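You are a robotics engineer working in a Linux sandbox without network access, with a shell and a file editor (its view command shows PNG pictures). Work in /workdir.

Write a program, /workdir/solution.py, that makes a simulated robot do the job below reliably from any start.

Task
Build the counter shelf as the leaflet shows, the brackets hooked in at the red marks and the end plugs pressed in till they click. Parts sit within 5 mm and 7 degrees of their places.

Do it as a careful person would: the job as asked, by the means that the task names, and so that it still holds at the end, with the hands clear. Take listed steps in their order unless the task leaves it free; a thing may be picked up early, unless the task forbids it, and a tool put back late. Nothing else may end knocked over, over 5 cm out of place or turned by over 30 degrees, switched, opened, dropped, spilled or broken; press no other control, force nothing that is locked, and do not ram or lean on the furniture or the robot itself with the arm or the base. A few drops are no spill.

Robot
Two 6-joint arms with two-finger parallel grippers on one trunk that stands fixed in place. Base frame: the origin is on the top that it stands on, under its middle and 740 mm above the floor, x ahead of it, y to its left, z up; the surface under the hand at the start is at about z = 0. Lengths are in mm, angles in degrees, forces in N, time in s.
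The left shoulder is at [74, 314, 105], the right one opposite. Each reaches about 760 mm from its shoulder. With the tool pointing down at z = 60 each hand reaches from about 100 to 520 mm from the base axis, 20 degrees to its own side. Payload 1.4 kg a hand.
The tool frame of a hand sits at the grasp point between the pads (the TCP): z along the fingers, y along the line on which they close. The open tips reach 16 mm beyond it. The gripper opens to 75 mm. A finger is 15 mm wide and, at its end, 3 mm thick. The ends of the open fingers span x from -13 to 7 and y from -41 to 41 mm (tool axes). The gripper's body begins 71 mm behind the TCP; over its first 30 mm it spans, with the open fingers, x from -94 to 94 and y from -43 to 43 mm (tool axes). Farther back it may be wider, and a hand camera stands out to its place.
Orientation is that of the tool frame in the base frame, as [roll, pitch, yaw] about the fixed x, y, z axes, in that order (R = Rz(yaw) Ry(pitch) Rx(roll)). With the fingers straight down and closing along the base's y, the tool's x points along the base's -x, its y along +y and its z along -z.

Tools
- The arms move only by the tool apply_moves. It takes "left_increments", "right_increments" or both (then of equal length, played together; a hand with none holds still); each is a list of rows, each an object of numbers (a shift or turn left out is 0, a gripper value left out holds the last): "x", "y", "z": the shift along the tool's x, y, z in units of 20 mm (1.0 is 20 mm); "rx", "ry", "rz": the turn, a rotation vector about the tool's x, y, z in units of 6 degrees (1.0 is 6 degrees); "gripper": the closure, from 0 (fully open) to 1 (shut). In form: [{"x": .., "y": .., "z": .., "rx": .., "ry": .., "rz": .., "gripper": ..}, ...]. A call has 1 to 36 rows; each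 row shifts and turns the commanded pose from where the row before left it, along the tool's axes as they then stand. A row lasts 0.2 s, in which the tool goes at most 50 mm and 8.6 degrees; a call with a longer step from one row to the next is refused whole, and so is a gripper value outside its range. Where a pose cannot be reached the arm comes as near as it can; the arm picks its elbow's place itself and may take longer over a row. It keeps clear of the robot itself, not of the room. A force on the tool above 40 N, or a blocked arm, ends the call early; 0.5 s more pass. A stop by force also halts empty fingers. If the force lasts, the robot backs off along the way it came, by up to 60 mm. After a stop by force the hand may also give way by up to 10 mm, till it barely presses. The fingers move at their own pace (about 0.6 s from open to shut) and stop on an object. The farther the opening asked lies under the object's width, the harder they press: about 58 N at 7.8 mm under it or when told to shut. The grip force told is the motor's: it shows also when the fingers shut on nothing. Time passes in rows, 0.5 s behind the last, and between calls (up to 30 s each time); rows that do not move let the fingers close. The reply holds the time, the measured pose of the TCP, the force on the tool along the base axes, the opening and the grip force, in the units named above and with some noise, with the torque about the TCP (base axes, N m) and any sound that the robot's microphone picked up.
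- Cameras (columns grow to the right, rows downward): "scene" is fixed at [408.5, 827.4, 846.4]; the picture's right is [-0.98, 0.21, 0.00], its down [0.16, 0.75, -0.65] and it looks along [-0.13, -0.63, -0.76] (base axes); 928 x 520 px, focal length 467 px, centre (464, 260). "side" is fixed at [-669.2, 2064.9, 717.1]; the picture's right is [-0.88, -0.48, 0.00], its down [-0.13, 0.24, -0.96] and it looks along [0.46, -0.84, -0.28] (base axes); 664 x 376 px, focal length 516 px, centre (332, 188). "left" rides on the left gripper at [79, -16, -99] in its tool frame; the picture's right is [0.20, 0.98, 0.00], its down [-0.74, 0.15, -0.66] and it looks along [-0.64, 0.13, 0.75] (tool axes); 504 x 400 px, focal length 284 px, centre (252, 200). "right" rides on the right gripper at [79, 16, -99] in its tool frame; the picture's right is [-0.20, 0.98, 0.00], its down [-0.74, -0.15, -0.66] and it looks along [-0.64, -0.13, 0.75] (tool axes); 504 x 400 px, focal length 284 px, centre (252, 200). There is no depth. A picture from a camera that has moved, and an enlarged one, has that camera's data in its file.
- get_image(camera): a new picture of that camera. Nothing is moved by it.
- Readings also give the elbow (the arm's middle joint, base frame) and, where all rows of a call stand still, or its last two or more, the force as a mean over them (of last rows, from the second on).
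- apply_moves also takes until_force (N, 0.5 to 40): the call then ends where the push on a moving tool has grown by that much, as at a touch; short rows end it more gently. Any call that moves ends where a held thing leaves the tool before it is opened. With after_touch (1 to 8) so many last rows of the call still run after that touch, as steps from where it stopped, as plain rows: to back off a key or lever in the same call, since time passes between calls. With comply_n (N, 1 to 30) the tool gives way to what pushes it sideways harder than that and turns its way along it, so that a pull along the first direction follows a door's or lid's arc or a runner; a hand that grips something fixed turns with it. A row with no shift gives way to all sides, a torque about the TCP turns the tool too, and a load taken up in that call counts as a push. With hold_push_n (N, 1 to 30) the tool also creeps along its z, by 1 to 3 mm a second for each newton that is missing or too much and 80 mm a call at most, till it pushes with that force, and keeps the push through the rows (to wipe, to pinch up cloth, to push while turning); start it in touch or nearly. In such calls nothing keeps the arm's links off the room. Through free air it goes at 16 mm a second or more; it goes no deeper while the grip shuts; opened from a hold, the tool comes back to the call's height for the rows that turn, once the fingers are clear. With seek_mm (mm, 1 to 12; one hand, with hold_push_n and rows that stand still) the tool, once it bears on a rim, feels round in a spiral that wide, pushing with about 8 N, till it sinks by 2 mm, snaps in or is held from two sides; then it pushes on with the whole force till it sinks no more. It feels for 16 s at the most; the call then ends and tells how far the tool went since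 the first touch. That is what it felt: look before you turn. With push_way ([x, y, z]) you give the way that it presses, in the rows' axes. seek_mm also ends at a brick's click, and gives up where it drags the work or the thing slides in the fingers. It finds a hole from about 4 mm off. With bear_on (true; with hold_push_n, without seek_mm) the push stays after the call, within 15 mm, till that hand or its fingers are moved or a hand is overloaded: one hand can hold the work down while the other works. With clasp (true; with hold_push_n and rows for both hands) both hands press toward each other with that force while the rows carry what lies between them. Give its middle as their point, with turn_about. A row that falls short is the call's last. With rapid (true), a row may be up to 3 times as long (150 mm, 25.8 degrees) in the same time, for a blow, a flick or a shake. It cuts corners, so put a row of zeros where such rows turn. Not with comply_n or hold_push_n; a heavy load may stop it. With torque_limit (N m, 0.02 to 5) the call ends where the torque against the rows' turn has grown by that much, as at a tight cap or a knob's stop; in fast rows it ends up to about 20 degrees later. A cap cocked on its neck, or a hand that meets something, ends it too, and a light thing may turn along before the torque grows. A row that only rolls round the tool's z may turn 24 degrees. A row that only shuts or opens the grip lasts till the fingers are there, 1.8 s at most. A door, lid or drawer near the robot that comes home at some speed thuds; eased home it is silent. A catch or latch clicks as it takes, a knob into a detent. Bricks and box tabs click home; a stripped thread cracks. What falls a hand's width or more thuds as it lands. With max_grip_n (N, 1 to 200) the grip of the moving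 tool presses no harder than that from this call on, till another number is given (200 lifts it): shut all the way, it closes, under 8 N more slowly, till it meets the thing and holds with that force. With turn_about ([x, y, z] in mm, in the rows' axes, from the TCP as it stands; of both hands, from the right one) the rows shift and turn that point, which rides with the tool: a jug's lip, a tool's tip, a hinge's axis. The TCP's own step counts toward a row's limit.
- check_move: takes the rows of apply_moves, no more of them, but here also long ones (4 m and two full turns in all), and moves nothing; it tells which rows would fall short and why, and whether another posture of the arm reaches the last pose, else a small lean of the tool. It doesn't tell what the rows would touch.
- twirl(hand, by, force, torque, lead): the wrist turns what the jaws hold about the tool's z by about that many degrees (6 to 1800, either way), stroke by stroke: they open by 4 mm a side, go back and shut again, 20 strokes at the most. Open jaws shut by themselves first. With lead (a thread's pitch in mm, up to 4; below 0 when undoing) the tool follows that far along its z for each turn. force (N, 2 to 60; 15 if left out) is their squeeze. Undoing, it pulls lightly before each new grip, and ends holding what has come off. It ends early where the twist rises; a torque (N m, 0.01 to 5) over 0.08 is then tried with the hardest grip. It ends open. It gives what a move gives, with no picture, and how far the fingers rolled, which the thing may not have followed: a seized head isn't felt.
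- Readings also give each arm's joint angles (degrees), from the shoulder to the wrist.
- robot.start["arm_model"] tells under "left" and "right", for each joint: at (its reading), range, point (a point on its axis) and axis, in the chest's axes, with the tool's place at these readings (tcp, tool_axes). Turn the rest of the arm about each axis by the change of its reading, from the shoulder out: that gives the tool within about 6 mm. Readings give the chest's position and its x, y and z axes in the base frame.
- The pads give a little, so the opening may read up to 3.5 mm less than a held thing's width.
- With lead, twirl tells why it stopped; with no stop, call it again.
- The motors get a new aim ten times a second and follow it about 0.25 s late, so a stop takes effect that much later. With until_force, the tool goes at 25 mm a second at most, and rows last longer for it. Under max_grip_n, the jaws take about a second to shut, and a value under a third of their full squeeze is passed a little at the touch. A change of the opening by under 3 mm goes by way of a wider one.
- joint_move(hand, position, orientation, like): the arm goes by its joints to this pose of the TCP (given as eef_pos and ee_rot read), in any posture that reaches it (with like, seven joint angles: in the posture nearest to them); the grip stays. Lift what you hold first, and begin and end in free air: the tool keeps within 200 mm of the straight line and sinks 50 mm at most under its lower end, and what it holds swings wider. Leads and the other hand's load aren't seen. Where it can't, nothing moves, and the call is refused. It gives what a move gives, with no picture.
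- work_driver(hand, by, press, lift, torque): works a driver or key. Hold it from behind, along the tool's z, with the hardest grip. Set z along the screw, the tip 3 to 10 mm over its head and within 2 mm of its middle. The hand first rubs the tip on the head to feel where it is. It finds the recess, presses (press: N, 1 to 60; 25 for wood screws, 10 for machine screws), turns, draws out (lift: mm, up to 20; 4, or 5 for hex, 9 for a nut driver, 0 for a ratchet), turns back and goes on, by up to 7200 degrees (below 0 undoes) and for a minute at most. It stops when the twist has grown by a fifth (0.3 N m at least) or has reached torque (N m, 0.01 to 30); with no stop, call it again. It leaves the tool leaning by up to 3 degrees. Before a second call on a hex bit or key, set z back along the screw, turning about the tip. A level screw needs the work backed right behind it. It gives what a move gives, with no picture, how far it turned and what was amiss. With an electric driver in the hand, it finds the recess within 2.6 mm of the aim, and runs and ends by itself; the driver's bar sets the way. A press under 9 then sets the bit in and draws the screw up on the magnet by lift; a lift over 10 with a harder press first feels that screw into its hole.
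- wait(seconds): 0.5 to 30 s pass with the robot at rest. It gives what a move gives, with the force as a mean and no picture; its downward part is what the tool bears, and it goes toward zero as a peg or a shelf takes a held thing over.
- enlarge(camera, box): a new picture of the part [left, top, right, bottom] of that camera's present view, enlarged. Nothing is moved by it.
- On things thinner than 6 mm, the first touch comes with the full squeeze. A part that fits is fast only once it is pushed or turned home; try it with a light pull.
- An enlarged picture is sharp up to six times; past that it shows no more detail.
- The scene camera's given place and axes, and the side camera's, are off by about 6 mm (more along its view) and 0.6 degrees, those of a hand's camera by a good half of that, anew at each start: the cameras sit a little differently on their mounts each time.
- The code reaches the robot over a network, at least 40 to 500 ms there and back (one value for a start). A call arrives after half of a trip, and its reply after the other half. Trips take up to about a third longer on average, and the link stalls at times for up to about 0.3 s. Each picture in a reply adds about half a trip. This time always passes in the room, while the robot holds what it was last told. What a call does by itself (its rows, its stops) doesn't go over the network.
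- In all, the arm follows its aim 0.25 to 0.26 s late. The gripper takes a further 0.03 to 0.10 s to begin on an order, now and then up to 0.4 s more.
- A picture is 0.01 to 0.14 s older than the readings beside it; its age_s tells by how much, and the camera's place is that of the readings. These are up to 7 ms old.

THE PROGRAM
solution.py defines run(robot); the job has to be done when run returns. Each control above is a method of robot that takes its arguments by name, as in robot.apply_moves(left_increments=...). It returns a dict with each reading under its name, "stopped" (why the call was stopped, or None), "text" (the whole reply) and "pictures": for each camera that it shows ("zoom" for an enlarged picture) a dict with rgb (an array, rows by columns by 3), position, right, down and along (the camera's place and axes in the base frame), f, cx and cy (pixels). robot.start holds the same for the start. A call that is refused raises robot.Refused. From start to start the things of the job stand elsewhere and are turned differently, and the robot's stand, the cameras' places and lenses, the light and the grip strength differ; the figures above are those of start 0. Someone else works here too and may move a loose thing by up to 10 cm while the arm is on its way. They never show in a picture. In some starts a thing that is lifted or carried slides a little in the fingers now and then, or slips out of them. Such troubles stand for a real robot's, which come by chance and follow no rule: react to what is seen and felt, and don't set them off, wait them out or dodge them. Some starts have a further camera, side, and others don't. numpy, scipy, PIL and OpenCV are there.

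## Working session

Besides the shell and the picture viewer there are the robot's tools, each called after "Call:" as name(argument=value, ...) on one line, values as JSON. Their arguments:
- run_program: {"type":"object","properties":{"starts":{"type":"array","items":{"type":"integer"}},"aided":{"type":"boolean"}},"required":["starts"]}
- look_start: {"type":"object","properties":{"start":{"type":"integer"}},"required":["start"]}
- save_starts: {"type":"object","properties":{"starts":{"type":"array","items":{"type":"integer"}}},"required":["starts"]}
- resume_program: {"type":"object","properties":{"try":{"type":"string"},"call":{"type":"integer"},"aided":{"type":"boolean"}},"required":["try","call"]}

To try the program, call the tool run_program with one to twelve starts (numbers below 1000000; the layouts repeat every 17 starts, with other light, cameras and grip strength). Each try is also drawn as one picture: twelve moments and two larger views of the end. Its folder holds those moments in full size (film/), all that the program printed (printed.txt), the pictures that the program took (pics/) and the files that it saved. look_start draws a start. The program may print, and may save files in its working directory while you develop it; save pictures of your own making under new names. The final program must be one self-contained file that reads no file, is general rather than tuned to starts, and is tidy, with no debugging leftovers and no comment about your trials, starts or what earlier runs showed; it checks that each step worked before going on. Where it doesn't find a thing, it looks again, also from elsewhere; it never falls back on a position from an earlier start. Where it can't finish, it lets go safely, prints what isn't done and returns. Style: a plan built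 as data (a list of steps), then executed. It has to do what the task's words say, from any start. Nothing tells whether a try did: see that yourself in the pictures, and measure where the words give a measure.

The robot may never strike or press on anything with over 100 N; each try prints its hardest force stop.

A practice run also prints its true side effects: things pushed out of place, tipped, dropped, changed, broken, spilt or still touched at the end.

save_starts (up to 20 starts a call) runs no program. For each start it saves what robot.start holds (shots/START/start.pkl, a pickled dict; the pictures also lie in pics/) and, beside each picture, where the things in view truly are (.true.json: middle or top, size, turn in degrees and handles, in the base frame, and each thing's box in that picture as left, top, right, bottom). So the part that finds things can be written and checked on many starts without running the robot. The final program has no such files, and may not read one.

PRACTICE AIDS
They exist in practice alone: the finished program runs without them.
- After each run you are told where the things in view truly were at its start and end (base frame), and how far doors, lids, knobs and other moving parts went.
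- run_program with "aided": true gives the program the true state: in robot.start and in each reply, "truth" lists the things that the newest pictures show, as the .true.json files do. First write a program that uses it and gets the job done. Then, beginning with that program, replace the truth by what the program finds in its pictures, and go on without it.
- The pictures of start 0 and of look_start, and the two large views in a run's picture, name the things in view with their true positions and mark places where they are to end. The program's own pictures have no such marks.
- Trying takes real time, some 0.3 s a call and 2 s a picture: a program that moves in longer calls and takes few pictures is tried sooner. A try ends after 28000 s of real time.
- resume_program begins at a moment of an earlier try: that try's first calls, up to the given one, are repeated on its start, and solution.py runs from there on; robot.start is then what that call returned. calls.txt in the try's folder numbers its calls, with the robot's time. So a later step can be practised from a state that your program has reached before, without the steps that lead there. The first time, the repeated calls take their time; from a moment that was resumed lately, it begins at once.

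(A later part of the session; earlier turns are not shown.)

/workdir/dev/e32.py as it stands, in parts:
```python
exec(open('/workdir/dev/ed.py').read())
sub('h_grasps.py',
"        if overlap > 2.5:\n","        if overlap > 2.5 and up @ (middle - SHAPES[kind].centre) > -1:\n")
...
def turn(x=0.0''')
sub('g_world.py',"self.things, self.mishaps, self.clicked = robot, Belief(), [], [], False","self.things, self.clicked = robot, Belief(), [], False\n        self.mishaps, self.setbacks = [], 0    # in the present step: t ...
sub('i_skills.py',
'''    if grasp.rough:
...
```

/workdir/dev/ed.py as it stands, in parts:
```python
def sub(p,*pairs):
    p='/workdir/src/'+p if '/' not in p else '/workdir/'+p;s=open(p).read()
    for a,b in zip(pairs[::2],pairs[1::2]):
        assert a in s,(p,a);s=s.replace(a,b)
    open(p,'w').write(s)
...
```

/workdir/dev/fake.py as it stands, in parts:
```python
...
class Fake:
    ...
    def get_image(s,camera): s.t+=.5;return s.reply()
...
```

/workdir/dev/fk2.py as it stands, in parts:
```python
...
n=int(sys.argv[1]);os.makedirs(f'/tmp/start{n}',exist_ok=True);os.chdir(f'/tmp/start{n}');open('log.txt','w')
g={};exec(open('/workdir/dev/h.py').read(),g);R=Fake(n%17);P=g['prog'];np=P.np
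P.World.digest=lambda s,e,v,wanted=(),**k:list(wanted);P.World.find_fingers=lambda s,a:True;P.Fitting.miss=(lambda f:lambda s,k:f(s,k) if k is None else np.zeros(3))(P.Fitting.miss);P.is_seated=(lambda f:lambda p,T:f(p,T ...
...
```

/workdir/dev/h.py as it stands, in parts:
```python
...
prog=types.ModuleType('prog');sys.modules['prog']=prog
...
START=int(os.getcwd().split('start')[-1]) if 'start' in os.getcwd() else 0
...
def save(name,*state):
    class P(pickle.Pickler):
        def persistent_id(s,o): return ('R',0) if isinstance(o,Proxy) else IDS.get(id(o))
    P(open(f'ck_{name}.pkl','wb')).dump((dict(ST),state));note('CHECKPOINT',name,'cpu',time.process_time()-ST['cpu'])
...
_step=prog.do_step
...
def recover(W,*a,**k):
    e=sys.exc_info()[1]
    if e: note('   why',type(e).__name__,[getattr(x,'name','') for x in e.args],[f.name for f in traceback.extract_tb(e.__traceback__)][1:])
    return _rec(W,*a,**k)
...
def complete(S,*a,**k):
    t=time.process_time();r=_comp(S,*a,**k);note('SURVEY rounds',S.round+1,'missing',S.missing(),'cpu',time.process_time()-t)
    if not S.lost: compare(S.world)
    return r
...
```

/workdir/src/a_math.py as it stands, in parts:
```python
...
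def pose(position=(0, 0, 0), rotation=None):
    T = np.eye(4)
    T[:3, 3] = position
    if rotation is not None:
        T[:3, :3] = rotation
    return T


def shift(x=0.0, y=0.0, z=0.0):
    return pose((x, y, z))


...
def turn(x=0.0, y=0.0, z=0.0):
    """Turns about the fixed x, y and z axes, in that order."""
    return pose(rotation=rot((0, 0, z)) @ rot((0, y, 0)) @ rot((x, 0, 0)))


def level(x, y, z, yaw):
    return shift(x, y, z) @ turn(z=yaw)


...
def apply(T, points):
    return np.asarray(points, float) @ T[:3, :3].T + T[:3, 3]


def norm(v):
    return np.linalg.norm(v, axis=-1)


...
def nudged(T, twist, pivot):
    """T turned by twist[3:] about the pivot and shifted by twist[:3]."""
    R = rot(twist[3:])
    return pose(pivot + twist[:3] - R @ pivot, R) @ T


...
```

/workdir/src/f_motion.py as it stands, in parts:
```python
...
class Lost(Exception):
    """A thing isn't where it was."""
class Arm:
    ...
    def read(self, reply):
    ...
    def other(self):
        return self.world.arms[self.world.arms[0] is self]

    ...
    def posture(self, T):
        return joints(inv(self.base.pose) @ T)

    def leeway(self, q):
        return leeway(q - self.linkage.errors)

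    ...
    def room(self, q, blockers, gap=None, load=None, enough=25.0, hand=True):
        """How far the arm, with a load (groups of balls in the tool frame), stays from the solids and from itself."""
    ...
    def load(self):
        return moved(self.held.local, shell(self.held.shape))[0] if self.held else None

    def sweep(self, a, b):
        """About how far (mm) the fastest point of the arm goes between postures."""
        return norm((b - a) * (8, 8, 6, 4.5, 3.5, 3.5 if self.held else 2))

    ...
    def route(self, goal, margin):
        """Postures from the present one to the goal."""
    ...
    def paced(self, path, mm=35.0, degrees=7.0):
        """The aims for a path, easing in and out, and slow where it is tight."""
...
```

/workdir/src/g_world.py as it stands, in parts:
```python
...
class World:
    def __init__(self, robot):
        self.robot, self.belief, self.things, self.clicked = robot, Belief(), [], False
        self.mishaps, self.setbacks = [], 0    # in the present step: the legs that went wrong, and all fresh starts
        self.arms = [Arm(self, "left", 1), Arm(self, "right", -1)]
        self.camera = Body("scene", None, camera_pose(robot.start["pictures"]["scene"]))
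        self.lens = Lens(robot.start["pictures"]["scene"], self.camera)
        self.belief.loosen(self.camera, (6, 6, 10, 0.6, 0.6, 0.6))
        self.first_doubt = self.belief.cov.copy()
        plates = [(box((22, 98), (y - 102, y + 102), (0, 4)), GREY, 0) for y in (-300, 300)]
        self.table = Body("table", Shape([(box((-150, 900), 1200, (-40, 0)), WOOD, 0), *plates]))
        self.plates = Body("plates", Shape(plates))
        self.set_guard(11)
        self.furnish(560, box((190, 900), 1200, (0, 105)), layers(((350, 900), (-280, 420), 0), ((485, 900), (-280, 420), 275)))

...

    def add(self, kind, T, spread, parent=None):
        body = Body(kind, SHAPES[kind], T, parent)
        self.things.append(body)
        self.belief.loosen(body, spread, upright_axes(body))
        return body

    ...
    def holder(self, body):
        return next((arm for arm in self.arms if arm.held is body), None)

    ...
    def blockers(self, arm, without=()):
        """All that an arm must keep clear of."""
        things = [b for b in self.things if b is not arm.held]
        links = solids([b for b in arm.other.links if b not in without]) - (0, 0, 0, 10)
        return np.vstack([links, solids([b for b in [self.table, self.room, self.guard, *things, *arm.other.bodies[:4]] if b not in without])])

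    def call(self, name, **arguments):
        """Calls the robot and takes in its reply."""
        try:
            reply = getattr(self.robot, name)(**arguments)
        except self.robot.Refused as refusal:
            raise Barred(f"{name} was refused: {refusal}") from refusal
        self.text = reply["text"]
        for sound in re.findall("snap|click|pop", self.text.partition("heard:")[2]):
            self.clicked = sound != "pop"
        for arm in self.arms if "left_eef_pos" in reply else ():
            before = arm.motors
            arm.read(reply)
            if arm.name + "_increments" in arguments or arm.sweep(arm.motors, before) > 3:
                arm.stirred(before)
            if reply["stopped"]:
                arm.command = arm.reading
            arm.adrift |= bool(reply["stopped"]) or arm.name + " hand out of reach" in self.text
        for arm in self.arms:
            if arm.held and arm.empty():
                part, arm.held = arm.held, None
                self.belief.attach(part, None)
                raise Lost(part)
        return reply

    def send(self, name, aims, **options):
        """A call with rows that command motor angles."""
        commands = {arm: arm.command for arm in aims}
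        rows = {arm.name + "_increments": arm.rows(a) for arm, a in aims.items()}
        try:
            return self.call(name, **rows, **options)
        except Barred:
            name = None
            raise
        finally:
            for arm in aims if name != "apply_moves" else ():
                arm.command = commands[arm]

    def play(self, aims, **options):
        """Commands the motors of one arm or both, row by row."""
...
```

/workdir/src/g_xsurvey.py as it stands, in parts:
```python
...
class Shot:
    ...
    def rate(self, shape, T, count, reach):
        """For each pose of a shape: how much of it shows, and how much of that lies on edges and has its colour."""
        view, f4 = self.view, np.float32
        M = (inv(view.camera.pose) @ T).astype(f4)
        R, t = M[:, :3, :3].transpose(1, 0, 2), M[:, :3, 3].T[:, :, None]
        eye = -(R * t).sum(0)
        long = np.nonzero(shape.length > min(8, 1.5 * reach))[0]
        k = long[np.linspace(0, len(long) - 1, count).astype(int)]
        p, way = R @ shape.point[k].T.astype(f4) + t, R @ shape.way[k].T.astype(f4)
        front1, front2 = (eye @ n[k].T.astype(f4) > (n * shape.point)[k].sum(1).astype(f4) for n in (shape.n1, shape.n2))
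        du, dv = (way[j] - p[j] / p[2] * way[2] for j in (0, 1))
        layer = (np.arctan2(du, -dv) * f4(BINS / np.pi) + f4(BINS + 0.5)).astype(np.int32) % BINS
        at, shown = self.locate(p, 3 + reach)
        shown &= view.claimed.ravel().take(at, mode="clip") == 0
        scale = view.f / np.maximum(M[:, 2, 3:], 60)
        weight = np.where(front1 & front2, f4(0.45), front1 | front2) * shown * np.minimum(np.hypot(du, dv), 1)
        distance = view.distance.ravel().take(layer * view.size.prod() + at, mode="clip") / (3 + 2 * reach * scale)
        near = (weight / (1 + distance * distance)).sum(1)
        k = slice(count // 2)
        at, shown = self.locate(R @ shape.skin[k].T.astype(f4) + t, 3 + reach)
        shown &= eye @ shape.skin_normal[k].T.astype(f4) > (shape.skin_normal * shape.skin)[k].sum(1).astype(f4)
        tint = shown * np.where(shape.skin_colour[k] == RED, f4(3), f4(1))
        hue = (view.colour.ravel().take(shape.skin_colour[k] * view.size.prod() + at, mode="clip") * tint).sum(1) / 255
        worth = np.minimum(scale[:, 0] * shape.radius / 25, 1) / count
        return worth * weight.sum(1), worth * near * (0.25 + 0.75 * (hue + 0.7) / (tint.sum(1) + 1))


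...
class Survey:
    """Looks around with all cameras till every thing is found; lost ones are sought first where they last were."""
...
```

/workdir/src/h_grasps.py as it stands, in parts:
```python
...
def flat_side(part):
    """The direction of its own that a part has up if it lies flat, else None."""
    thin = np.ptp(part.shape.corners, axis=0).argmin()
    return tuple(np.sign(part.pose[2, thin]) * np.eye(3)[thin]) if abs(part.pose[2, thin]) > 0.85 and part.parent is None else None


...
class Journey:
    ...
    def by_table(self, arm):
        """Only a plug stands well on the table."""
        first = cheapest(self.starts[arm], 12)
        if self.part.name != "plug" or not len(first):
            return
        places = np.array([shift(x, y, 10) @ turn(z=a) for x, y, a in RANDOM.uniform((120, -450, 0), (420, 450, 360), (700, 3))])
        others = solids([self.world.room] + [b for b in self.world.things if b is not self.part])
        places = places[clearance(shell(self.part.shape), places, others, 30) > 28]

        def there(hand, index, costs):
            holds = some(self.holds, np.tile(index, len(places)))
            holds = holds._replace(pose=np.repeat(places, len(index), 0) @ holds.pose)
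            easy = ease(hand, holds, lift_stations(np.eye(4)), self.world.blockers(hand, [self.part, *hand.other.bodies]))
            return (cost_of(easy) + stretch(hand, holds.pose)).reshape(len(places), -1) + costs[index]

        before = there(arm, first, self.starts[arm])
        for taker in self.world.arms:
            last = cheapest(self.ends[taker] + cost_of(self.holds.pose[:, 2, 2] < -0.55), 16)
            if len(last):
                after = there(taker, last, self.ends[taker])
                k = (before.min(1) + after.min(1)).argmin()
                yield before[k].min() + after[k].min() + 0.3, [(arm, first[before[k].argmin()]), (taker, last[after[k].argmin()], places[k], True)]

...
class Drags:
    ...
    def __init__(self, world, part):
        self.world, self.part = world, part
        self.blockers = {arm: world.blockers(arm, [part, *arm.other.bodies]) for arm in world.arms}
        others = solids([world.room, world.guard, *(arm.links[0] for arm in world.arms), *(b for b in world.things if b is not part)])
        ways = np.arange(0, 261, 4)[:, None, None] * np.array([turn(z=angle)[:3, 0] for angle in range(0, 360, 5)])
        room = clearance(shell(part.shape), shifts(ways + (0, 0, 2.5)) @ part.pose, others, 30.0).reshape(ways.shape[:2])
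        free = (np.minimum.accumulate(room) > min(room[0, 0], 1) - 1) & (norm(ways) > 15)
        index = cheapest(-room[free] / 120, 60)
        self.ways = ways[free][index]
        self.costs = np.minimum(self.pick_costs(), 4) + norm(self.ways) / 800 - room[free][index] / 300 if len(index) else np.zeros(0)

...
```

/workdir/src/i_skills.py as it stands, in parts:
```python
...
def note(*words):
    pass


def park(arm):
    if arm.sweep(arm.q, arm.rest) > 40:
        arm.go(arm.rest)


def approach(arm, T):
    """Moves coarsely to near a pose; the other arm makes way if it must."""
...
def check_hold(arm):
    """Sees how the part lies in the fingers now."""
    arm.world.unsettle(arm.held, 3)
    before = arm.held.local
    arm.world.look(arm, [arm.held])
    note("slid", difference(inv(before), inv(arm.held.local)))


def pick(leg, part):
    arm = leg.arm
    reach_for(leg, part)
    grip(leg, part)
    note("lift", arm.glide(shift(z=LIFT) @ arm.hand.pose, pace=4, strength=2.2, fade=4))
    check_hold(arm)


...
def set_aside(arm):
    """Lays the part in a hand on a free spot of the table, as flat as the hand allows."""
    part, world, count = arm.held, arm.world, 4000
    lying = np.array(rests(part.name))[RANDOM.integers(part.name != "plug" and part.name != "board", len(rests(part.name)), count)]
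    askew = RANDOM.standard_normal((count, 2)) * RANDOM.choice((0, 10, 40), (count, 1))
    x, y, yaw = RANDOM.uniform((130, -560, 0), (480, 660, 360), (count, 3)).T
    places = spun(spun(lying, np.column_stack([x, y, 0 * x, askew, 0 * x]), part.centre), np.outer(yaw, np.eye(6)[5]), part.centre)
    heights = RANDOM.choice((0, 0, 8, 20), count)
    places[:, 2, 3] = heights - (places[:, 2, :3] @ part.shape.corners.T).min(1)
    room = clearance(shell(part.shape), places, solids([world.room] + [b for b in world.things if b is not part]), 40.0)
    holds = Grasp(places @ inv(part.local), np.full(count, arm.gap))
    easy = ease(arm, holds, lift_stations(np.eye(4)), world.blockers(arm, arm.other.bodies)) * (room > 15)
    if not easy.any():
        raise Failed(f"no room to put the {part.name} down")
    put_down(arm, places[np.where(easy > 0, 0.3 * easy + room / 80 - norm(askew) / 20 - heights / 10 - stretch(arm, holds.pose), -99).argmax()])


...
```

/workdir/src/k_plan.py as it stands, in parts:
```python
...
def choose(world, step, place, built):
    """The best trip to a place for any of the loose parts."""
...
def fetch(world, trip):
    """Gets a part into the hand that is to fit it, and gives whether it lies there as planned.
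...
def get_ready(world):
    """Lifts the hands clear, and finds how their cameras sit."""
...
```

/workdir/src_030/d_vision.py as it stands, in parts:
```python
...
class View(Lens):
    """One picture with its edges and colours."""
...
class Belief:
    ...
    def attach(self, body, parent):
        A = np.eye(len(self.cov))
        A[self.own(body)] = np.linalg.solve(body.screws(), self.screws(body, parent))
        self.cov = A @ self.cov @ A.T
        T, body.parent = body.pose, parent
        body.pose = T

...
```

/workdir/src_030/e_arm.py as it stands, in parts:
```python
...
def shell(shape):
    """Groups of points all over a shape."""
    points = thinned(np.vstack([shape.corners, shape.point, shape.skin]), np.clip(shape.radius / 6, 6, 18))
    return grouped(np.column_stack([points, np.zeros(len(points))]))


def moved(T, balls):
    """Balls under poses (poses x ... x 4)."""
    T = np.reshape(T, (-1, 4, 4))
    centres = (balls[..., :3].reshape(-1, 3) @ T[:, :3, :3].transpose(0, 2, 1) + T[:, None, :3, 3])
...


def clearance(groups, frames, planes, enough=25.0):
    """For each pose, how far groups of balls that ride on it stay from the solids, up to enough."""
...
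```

View /workdir/v/m.png

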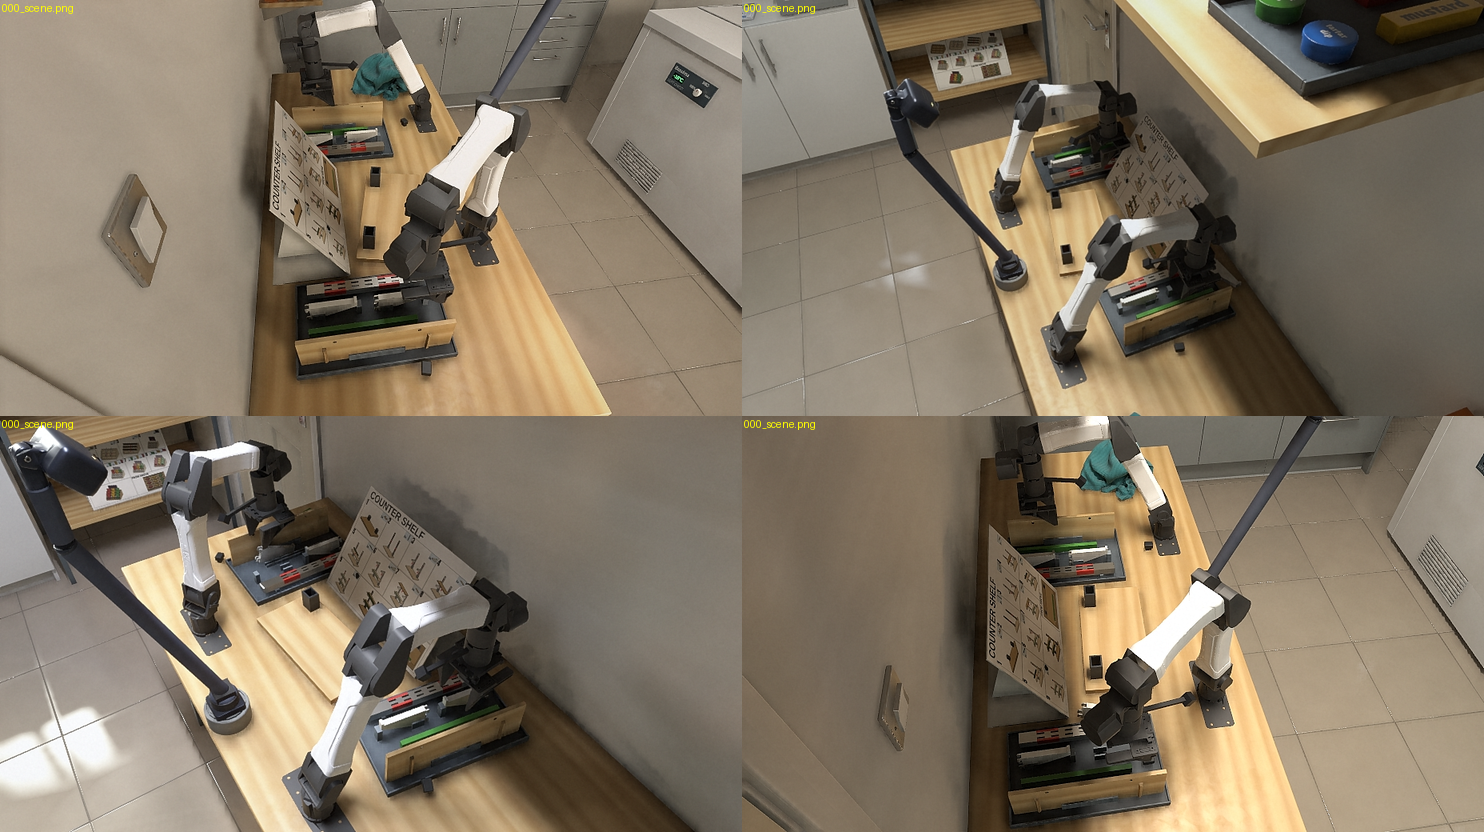

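```bash
cd /workdir; cat > dev/e33.py <<'E'
exec(open('/workdir/dev/ed.py').read())
sub('g_world.py','''    def add(self, kind, T''','''    def beyond(self, points):
        """How far points lie outside the work area, which ends a hand's width beside the trays."""
        middle = np.mean([b.middle[1] for b in self.things if b.name in TRAYS])
        return np.maximum(abs(points[..., 1] - middle) - 570, 40 - points[..., 0])

    def add(self, kind, T''')
sub('h_grasps.py',"RANDOM.uniform((120, -450, 0), (420, 450, 360), (700, 3))","RANDOM.uniform((120, -500, 0), (420, 550, 360), (800, 3))",
"places[clearance(shell(self.part.shape), places, others, 30) > 28]","places[(clearance(shell(self.part.shape), places, others, 30) > 28) & (self.world.beyond(places[:, :3, 3]) < -60)]",
"& (norm(ways) > 15)\n","& (norm(ways) > 15)\n        outside = world.beyond(apply(part.pose, part.shape.corners) + ways[:, :, None]).max(2)\n        free &= outside <= max(0, outside[0, 0])\n")
sub('i_skills.py',"arm.other.bodies)) * (room > 15)\n","arm.other.bodies)) * (room > 15)\n    easy *= world.beyond(moved(places, part.shape.corners[:, [0, 1, 2, 2]])).max(1) < 0\n")
E
python3 dev/e33.py
cat > dev/drop.py <<'E'
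# drop test: parts are let fall on their way, then found and fetched again
exec(open('/workdir/dev/h.py').read())
View.__getstate__=lambda s:{k:v for k,v in s.__dict__.items() if k not in('gx','gy','colour','distance')}
def _ss(s,d):
    c=d['claimed'];View.__init__(s,dict(rgb=d['rgb'],f=d['f'],cx=0,cy=0),d['camera']);s.__dict__.update(d)
View.__setstate__=_ss
TR={'t':{}}
def truth_now(W,kind):
    out=[]
    for e in ('scene','left','right'):
        out+=[(tuple(t['centre']),t['yaw'],t['tilt']) for t in W.robot.get_image(camera=e).get('truth',[]) if kind in t['name']]
    return sorted(set(out))
_find=Survey.find
def find(S,kind):
    if S.lost and S.round in(1,3): save(f"s{ST.get('drop',0)}_{ST['calls']}",S)
    return _find(S,kind)
Survey.find=find
class Done(Exception): pass
def virtual(W,kind):
    y=np.mean([b.middle[1] for b in W.things if b.name in TRAYS]);T=level(321,y-np.clip(y,-45,45),0,-90);s=RANDOM.choice((-1,1));h=RANDOM.choice((128,0)) if kind!='board' else 128
    return T@{'bracket':shift(120*s,45,119.5+h),'board':shift(0,-5,119.5+h),'rail':shift(0,-43,128.7+h),'plug':shift(120*s,55,297.5),'upright':shift(120*s,55,90)}[kind]
def drop(W,arm,goal):
    part=arm.held;aims=arm.paced(arm.route(goal,22));k=max(2,int(len(aims)*RANDOM.uniform(.15,1)))
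    W.play({arm:aims[:k]});arm.held=None;W.belief.attach(part,None);note('DROP from',part.middle,part.pose[2,:3])
    W.call('apply_moves',**{arm.name+'_increments':[{'gripper':0.}]});arm.shut=False;ST['drop']=ST.get('drop',0)+1
    raise Lost(part)
def trial(W,kind,dropit):
    """get one part of a kind into a hold that suits a virtual place"""
    place=virtual(W,kind);state={'dropped':not dropit};t0=ST['clock']
    parts=W.find(kind);mine=min(parts,key=lambda b:norm(b.middle-b.origin)*0+(-1000*bool(W.holder(b))-500*bool(flat_side(b)) if not dropit else -1000*bool(W.holder(b))+RANDOM.random()))
    built={i:b for i,b in enumerate(parts) if b is not mine}
    def action(W,step,built):
        trip=choose(W,step,place,built)
        if not state['dropped'] and trip.legs:
            leg=trip.legs[0]
            if not leg.arm.held: pick(leg,trip.part)
            arm=leg.arm;state['dropped']=True
            q=arm.posture(place@shift(*PARTS[kind].way[0][0])@turn(z=0)@inv(arm.held.local))
            if not arm.leeway(q)>2 or arm.sweep(q,arm.q)<150:
                for _ in range(300):
                    T=shift(*RANDOM.uniform((220,-350,130),(450,450,300))-arm.hand.pose[:3,3])@nudged(arm.hand.pose,np.r_[0,0,0,RANDOM.normal(0,30,3)],arm.hand.pose[:3,3]);q=arm.posture(T)
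                    if arm.leeway(q)>5 and arm.room(q,W.blockers(arm),load=arm.load())[0]>24: break
            try: drop(W,arm,q)
            finally: ST['want']=kind
        if ST.pop('want',None) or W.setbacks: note('TRUTH',truth_now(W,kind),'belief',trip.part.middle,trip.part.pose[2,:3])
        if fetch(W,trip):
            arm=trip.legs[-1].arm;approach(arm,trip.place@shift(*PARTS[kind].way[0][0])@inv(arm.held.local));check_hold(arm);built['x']=trip.part
    note('#####',kind,'drop' if dropit else 'as it lies');save(f"t{ST['calls']}",W,built)
    ok=_step(W,Step('x',action,kind),built);note('RESULT',kind,ok,'setbacks',W.setbacks,'time',ST['clock']-t0)
    if not ok: note('TRUTH',truth_now(W,kind))
    return ok
def tests(robot,seq):
    W=World(robot);get_ready(W);Survey(W).complete()
    for a in W.arms: park(a)
    for kind,dropit in seq:
        for a in W.arms:
            if a.held and (a.held.name!=kind or not dropit):
                lost=recover(W,clear=PARTS);note('aside',[b.name for b in lost]);Survey(W,lost).complete()
                for b in W.arms: park(b)
        if W.find(kind): trial(W,kind,dropit)
E
cat > solution.py <<'E'
exec(open('/workdir/dev/drop.py').read())
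prog.SETBACKS=6;ST['cap']=1250
B,K,P,R,U='board','bracket','plug','rail','upright'
def main(robot):
    L=START%17
    if L in(1,5,6,7): tests(robot,[(K,0)]+[(K,1)]*9)
    elif L in(0,2,9): tests(robot,[(B,1)]*9)
    else: tests(robot,[(P,1),(P,1),(P,1),(R,1),(R,1),(U,1),(U,1),(P,1),(P,1)])
E
cat dev/fk2.py; sed -n 1,200p dev/fake.py | head -60
```

```text
# offline run of the whole plan with truth instead of the survey, no vision
import sys,os,json
sys.path.insert(0,'/workdir/dev');from fake import *
Fake.wait=lambda s,**k:s.reply()
n=int(sys.argv[1]);os.makedirs(f'/tmp/start{n}',exist_ok=True);os.chdir(f'/tmp/start{n}');open('log.txt','w')
g={};exec(open('/workdir/dev/h.py').read(),g);R=Fake(n%17);P=g['prog'];np=P.np
P.World.digest=lambda s,e,v,wanted=(),**k:list(wanted);P.World.find_fingers=lambda s,a:True;P.Fitting.miss=(lambda f:lambda s,k:f(s,k) if k is None else np.zeros(3))(P.Fitting.miss);P.is_seated=(lambda f:lambda p,T:f(p,T) or P.norm(p.pose[:3,3]-T[:3,3])<25)(P.is_seated);P.Fitting.press=(lambda f:lambda s:f(s) or True)(P.Fitting.press)
def so(leg,part,f=P.shut_on): R.w=float(leg.grasp.width);f(leg,part)
P.shut_on=so;P.View.__init__=lambda s,p,c:(P.Lens.__init__(s,p,c),setattr(s,'rgb',np.zeros((2,2,3))))[0]
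def complete(S):
    W=S.world
    if W.things:
        for b in S.lost: W.add(b.name,b.pose,(2,2))
        return
    if len(sys.argv)>2: W0,_=g['restore'](f'/workdir/runs/{sys.argv[2]}/ck_s.pkl',None);bodies=W0.things
    else: bodies=g['truth_bodies'](json.load(open(f'/workdir/shots/truth{n%17}.json')))
    for b in bodies: W.add(b.name,b.pose,(1,.3))
    c=np.mean([b.middle for b in W.things if 'tray' in b.name],0);W.furnish(c[0]+255)
    if not W.find('leaflet'): W.add('leaflet',P.level(c[0]+130,c[1],0,-90),(1,1))
P.Survey.complete=complete
g['run'](R);print('time',R.t)
import numpy as np,pickle,os,sys
sys.path.insert(0,'/workdir/dev');import kin
from scipy.spatial.transform import Rotation as Ro
class Fake:
    class Refused(Exception): pass
    def __init__(s,n):
        s.start=pickle.load(open(f'/workdir/shots/{n}/start.pkl','rb'));s.T={h:kin.reading(s.start,h) for h in kin.SIDE};s.t=0;s.gap={h:75. for h in kin.SIDE}
    def reply(s,**k):
        r=dict(s.start,stopped=None,text='',clock=s.t)
        for h,T in s.T.items():
            r[h+'_eef_pos']=T[:3,3].tolist();r[h+'_ee_rot']=Ro.from_matrix(T[:3,:3]).as_euler('xyz',degrees=True).tolist();r[h+'_joint angles']=kin.qlike(h,kin.ik(h,T));r[h+'_finger_gap']=s.gap[h]
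        r.update(k);return r
    def apply_moves(s,**k):
        n=0
        for h in s.T:
            for row in k.get(h+'_increments',[]):
                p=np.array([row.get(c,0) for c in 'xyz'])*20;v=np.array([row.get('r'+c,0) for c in 'xyz'])*6;m=3 if k.get('rapid') else 1
                assert np.linalg.norm(p)<50*m and np.linalg.norm(v)<8.6*m,(p,v)
                s.T[h]=s.T[h]@kin.pose(kin.rot(v),p)
                if 'gripper' in row: s.gap[h]=75*(1-row['gripper']) if row['gripper']<1 else s.w
            n=max(n,len(k.get(h+'_increments',[])))
        assert 0<n<=36
        s.t+=.2*n+.7;return s.reply()
    def check_move(s,**k): return dict(text='',stopped=None)
    def joint_move(s,**k): return s.reply()
    def get_image(s,camera): s.t+=.5;return s.reply()
    def enlarge(s,camera,box): s.t+=.5;return dict(pictures={'zoom':s.start['pictures'][camera]},stopped=None,text='')
if __name__=='__main__':
    n=int(sys.argv[1]);os.makedirs(f'/tmp/start{n}',exist_ok=True);os.chdir(f'/tmp/start{n}')
    g={};exec(open('/workdir/solution.py').read(),g);R=Fake(n);P=g['prog']
    P.World.digest=lambda s,e,v,wanted=(),**k:list(wanted);P.World.find_fingers=lambda s,a:True;P.Fitting.miss=lambda s,k:np.zeros(3);P.Fitting.press=(lambda f:lambda s:f(s) or True)(P.Fitting.press)
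    def so(arm,part,grasp,f=P.shut_on): R.w=float(grasp.width);f(arm,part,grasp)
    P.shut_on=so;P.View.__init__=lambda s,p,c:(P.Lens.__init__(s,p,c),setattr(s,'rgb',np.zeros((2,2,3))))[0]
    if os.path.exists('log.txt'): open('log.txt','w')
    g['run'](R);print('time',R.t)
```

```bash
cd /workdir; ls; cat solution.py; wc -l src/*.py
```

```text
dev
pics
runs
shots
solution.py
src
src_026
src_030
start0
tab.py
v
exec(open('/workdir/dev/drop.py').read())
prog.SETBACKS=6;ST['cap']=1250
B,K,P,R,U='board','bracket','plug','rail','upright'
def main(robot):
    L=START%17
    if L in(1,5,6,7): tests(robot,[(K,0)]+[(K,1)]*9)
    elif L in(0,2,9): tests(robot,[(B,1)]*9)
    else: tests(robot,[(P,1),(P,1),(P,1),(R,1),(R,1),(U,1),(U,1),(P,1),(P,1)])
   118 src/a_math.py
   109 src/b_shapes.py
   117 src/c_parts.py
   432 src/d_vision.py
   187 src/e_arm.py
   344 src/f_motion.py
   242 src/g_world.py
   465 src/g_xsurvey.py
   336 src/h_grasps.py
   345 src/i_skills.py
   166 src/j_plinth.py
   173 src/k_plan.py
  3034 total
```

```bash
cd /workdir; cat dev/h.py; cat dev/drop.py; cat dev/build.py
```

```text
# dev harness: builds prog from src, logs to log.txt, saves overlays and checkpoints
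import os
os.environ['OMP_NUM_THREADS']='1'
import sys,json,pickle,time,glob,traceback,types
prog=types.ModuleType('prog');sys.modules['prog']=prog
for _f in sorted(glob.glob('/workdir/src/[a-y]_*.py')): exec(compile(open(_f).read(),_f,'exec'),prog.__dict__)
globals().update({k:v for k,v in prog.__dict__.items() if not k.startswith('__')})
cv2.setNumThreads(1)
_l=open('/workdir/dev/lib.py').read();exec(_l[_l.index('np.set_print'):])
START=int(os.getcwd().split('start')[-1]) if 'start' in os.getcwd() else 0
LOG=open('log.txt','a',buffering=1);TXT=open('text.txt','a',buffering=1);TRU=open('truth.txt','a',buffering=1);ST=dict(calls=0,clock=0,pic=0,cpu=time.process_time())
def fmt(w):
    if isinstance(w,(float,np.floating)): return f'{w:.2f}'
    if isinstance(w,np.ndarray): return '['+' '.join(f'{v:.1f}' for v in w.ravel())+']'
    return str(w)
def note(*w): print(f"{ST['clock']:5.0f} c{ST['calls']}",*map(fmt,w),file=LOG)
prog.note=note
class Proxy:
    def __init__(s,r): s.r=r;s.start=r.start;s.Refused=r.Refused;s.last=r.start
    def __getattr__(s,n):
        def f(**k):
            if ST['clock']>ST.get('cap',2300): raise TimeoutError('cap')
            ST['calls']+=1;r=getattr(s.r,n)(**k);ST['clock']=r.get('clock',ST['clock']);s.last=r
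            print(ST['calls'],n,r['text'].replace('\n',' | '),file=TXT)
            if 'out of reach' in r['text'] or (n=='check_move' and 'short' in r['text'] and not globals().get('re')): note('REACH',n,[l[:200] for l in r['text'].split('\n') if 'reach' in l or 'short' in l])
            if 'truth' in r: print(ST['calls'],json.dumps([(t['name'],t.get('centre'),t.get('yaw'),t.get('tilt')) for t in r['truth']]),file=TRU)
            if r.get('stopped'): note('STOPPED',n,r['stopped'])
            for ln in r['text'].split('\n'):
                if any(w in ln.lower() for w in('click','thud','sound','crack')): note('SOUND',ln[:150])
            return r
        return f
_fit=Belief.fit;SEEN=[]
def fit(self,view,bodies,*a,**k):
    o=_fit(self,view,bodies,*a,**k);SEEN.extend(o);return o
Belief.fit=fit
def overlay(view,outl,tag=''):
    ST['pic']+=1;im=draw(view,outl);os.makedirs('o',exist_ok=True)
    cv2.imwrite(f"o/{ST['pic']:03}r.jpg",view.rgb[:,:,::-1].astype(np.uint8),[1,96]);pickle.dump(dict(f=view.f,c=view.centre,C=view.camera.pose,b=[(o.body.name,o.body.pose) for o in outl]),open(f"o/{ST['pic']:03}.pkl",'wb'))
    cv2.putText(im,f"{ST['pic']} {view.camera.name} {tag}",(4,14),0,.5,(255,255,0),1);cv2.imwrite(f"o/{ST['pic']:03}.jpg",im[:,:,::-1],[1,90])
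_dig=World.digest
def digest(self,eye,view,wanted=(),*a,**k):
    SEEN.clear();t=time.process_time();seen=_dig(self,eye,view,wanted,*a,**k);overlay(view,SEEN)
    note(f"  pic{ST['pic']}",view.camera.name,f'{time.process_time()-t:.1f}s',' '.join(f"{'*' if o.body in wanted else ''}{o.body.name[:3]}{support([o]):.1f}" for o in SEEN),*['MISS '+b.name for b in wanted if b not in seen])
    return seen
World.digest=digest
_play=World.play;REC=[]
def play(self,aims,**k):
    try: _play(self,aims,**k)
    finally:
        for a,x in aims.items():
            REC.append((ST['calls'],a.name,a.held and a.held.name,bool(k.get('rapid')),x[-1],a.motors,a.force,a.held and a.held.local))
            note('    mv',a.name[0],len(x),'lag',a.motors-x[-1],'F',a.force)
World.play=play
NAMED={**{('S',k):v for k,v in SHAPES.items()},**{('F',k):v for k,v in FINGERS.items()},('P',0):PALM};IDS={id(v):k for k,v in NAMED.items()}
def save(name,*state):
    class P(pickle.Pickler):
        def persistent_id(s,o): return ('R',0) if isinstance(o,Proxy) else IDS.get(id(o))
    P(open(f'ck_{name}.pkl','wb')).dump((dict(ST),state));note('CHECKPOINT',name,'cpu',time.process_time()-ST['cpu'])
def restore(path,robot):
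    class U(pickle.Unpickler):
        def persistent_load(s,k): return robot if k==('R',0) else NAMED[k]
    st,state=U(open(path,'rb')).load();st.pop('cpu');ST.update(st);return state
_step=prog.do_step
def do_step(W,step,built):
    save(PLAN.index(step),W,built);return _step(W,step,built)
prog.do_step=do_step
_rec=prog.recover
def recover(W,*a,**k):
    e=sys.exc_info()[1]
    if e: note('   why',type(e).__name__,[getattr(x,'name','') for x in e.args],[f.name for f in traceback.extract_tb(e.__traceback__)][1:])
    return _rec(W,*a,**k)
prog.recover=recover
def compare(W):
    tb=truth_bodies(json.load(open(f'/workdir/shots/truth{START%17}.json')));out=[]
    for b in W.things:
        o=min([t for t in tb if t.name==b.name] or [b],key=lambda t:norm(t.middle-b.middle))
        out.append(f"{b.name[:3]}{norm(o.middle-b.middle):.0f}/{min(norm(rotvec(inv(o.pose@turn(z=a))@b.pose)) for a in (PARTS[b.name].turns if b.name in PARTS else (0,))):.0f}")
    note('COMPARE',*out)
_comp=Survey.complete
def complete(S,*a,**k):
    t=time.process_time();r=_comp(S,*a,**k);note('SURVEY rounds',S.round+1,'missing',S.missing(),'cpu',time.process_time()-t)
    if not S.lost: compare(S.world)
    return r
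Survey.complete=complete
def resume(robot,path):
    W,built=restore(path,robot)
    try: all(do_step(W,s,built) for s in PLAN if s.name not in built)
    finally: recover(W,clear=PARTS)
def main(robot): prog.run(robot)
def run(robot):
    try: main(Proxy(robot))
    except Exception: note(traceback.format_exc())
    import resource
    pickle.dump(REC,open('rec.pkl','wb'));note('END cpu',time.process_time()-ST['cpu'],'MB',resource.getrusage(0).ru_maxrss//1024)
# drop test: parts are let fall on their way, then found and fetched again
exec(open('/workdir/dev/h.py').read())
View.__getstate__=lambda s:{k:v for k,v in s.__dict__.items() if k not in('gx','gy','colour','distance')}
def _ss(s,d):
    c=d['claimed'];View.__init__(s,dict(rgb=d['rgb'],f=d['f'],cx=0,cy=0),d['camera']);s.__dict__.update(d)
View.__setstate__=_ss
TR={'t':{}}
def truth_now(W,kind):
    out=[]
    for e in ('scene','left','right'):
        out+=[(tuple(t['centre']),t['yaw'],t['tilt']) for t in W.robot.get_image(camera=e).get('truth',[]) if kind in t['name']]
    return sorted(set(out))
_find=Survey.find
def find(S,kind):
    if S.lost and S.round in(1,3): save(f"s{ST.get('drop',0)}_{ST['calls']}",S)
    return _find(S,kind)
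Survey.find=find
class Done(Exception): pass
def virtual(W,kind):
    y=np.mean([b.middle[1] for b in W.things if b.name in TRAYS]);T=level(321,y-np.clip(y,-45,45),0,-90);s=RANDOM.choice((-1,1));h=RANDOM.choice((128,0)) if kind!='board' else 128
    return T@{'bracket':shift(120*s,45,119.5+h),'board':shift(0,-5,119.5+h),'rail':shift(0,-43,128.7+h),'plug':shift(120*s,55,297.5),'upright':shift(120*s,55,90)}[kind]
def drop(W,arm,goal):
    part=arm.held;aims=arm.paced(arm.route(goal,22));k=max(2,int(len(aims)*RANDOM.uniform(.15,1)))
    W.play({arm:aims[:k]});arm.held=None;W.belief.attach(part,None);note('DROP from',part.middle,part.pose[2,:3])
    W.call('apply_moves',**{arm.name+'_increments':[{'gripper':0.}]});arm.shut=False;ST['drop']=ST.get('drop',0)+1
    raise Lost(part)
def trial(W,kind,dropit):
    """get one part of a kind into a hold that suits a virtual place"""
    place=virtual(W,kind);state={'dropped':not dropit};t0=ST['clock']
    parts=W.find(kind);mine=min(parts,key=lambda b:norm(b.middle-b.origin)*0+(-1000*bool(W.holder(b))-500*bool(flat_side(b)) if not dropit else -1000*bool(W.holder(b))+RANDOM.random()))
    built={i:b for i,b in enumerate(parts) if b is not mine}
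    def action(W,step,built):
        trip=choose(W,step,place,built)
        if not state['dropped'] and trip.legs:
            leg=trip.legs[0]
            if not leg.arm.held: pick(leg,trip.part)
            arm=leg.arm;state['dropped']=True
            q=arm.posture(place@shift(*PARTS[kind].way[0][0])@turn(z=0)@inv(arm.held.local))
            if not arm.leeway(q)>2 or arm.sweep(q,arm.q)<150:
                for _ in range(300):
                    T=shift(*RANDOM.uniform((220,-350,130),(450,450,300))-arm.hand.pose[:3,3])@nudged(arm.hand.pose,np.r_[0,0,0,RANDOM.normal(0,30,3)],arm.hand.pose[:3,3]);q=arm.posture(T)
                    if arm.leeway(q)>5 and arm.room(q,W.blockers(arm),load=arm.load())[0]>24: break
            try: drop(W,arm,q)
            finally: ST['want']=kind
        if ST.pop('want',None) or W.setbacks: note('TRUTH',truth_now(W,kind),'belief',trip.part.middle,trip.part.pose[2,:3])
        if fetch(W,trip):
            arm=trip.legs[-1].arm;approach(arm,trip.place@shift(*PARTS[kind].way[0][0])@inv(arm.held.local));check_hold(arm);built['x']=trip.part
    note('#####',kind,'drop' if dropit else 'as it lies');save(f"t{ST['calls']}",W,built)
    ok=_step(W,Step('x',action,kind),built);note('RESULT',kind,ok,'setbacks',W.setbacks,'time',ST['clock']-t0)
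    if not ok: note('TRUTH',truth_now(W,kind))
    return ok
def tests(robot,seq):
    W=World(robot);get_ready(W);Survey(W).complete()
    for a in W.arms: park(a)
    for kind,dropit in seq:
        for a in W.arms:
            if a.held and (a.held.name!=kind or not dropit):
                lost=recover(W,clear=PARTS);note('aside',[b.name for b in lost]);Survey(W,lost).complete()
                for b in W.arms: park(b)
        if W.find(kind): trial(W,kind,dropit)
import glob
def text(): return ''.join(open(f).read().rstrip('\n')+'\n\n\n' for f in sorted(glob.glob('/workdir/src/[a-y]_*.py'))).rstrip('\n')+'\n'
if __name__=='__main__': open('/workdir/dev/prog.py','w').write(text())
```

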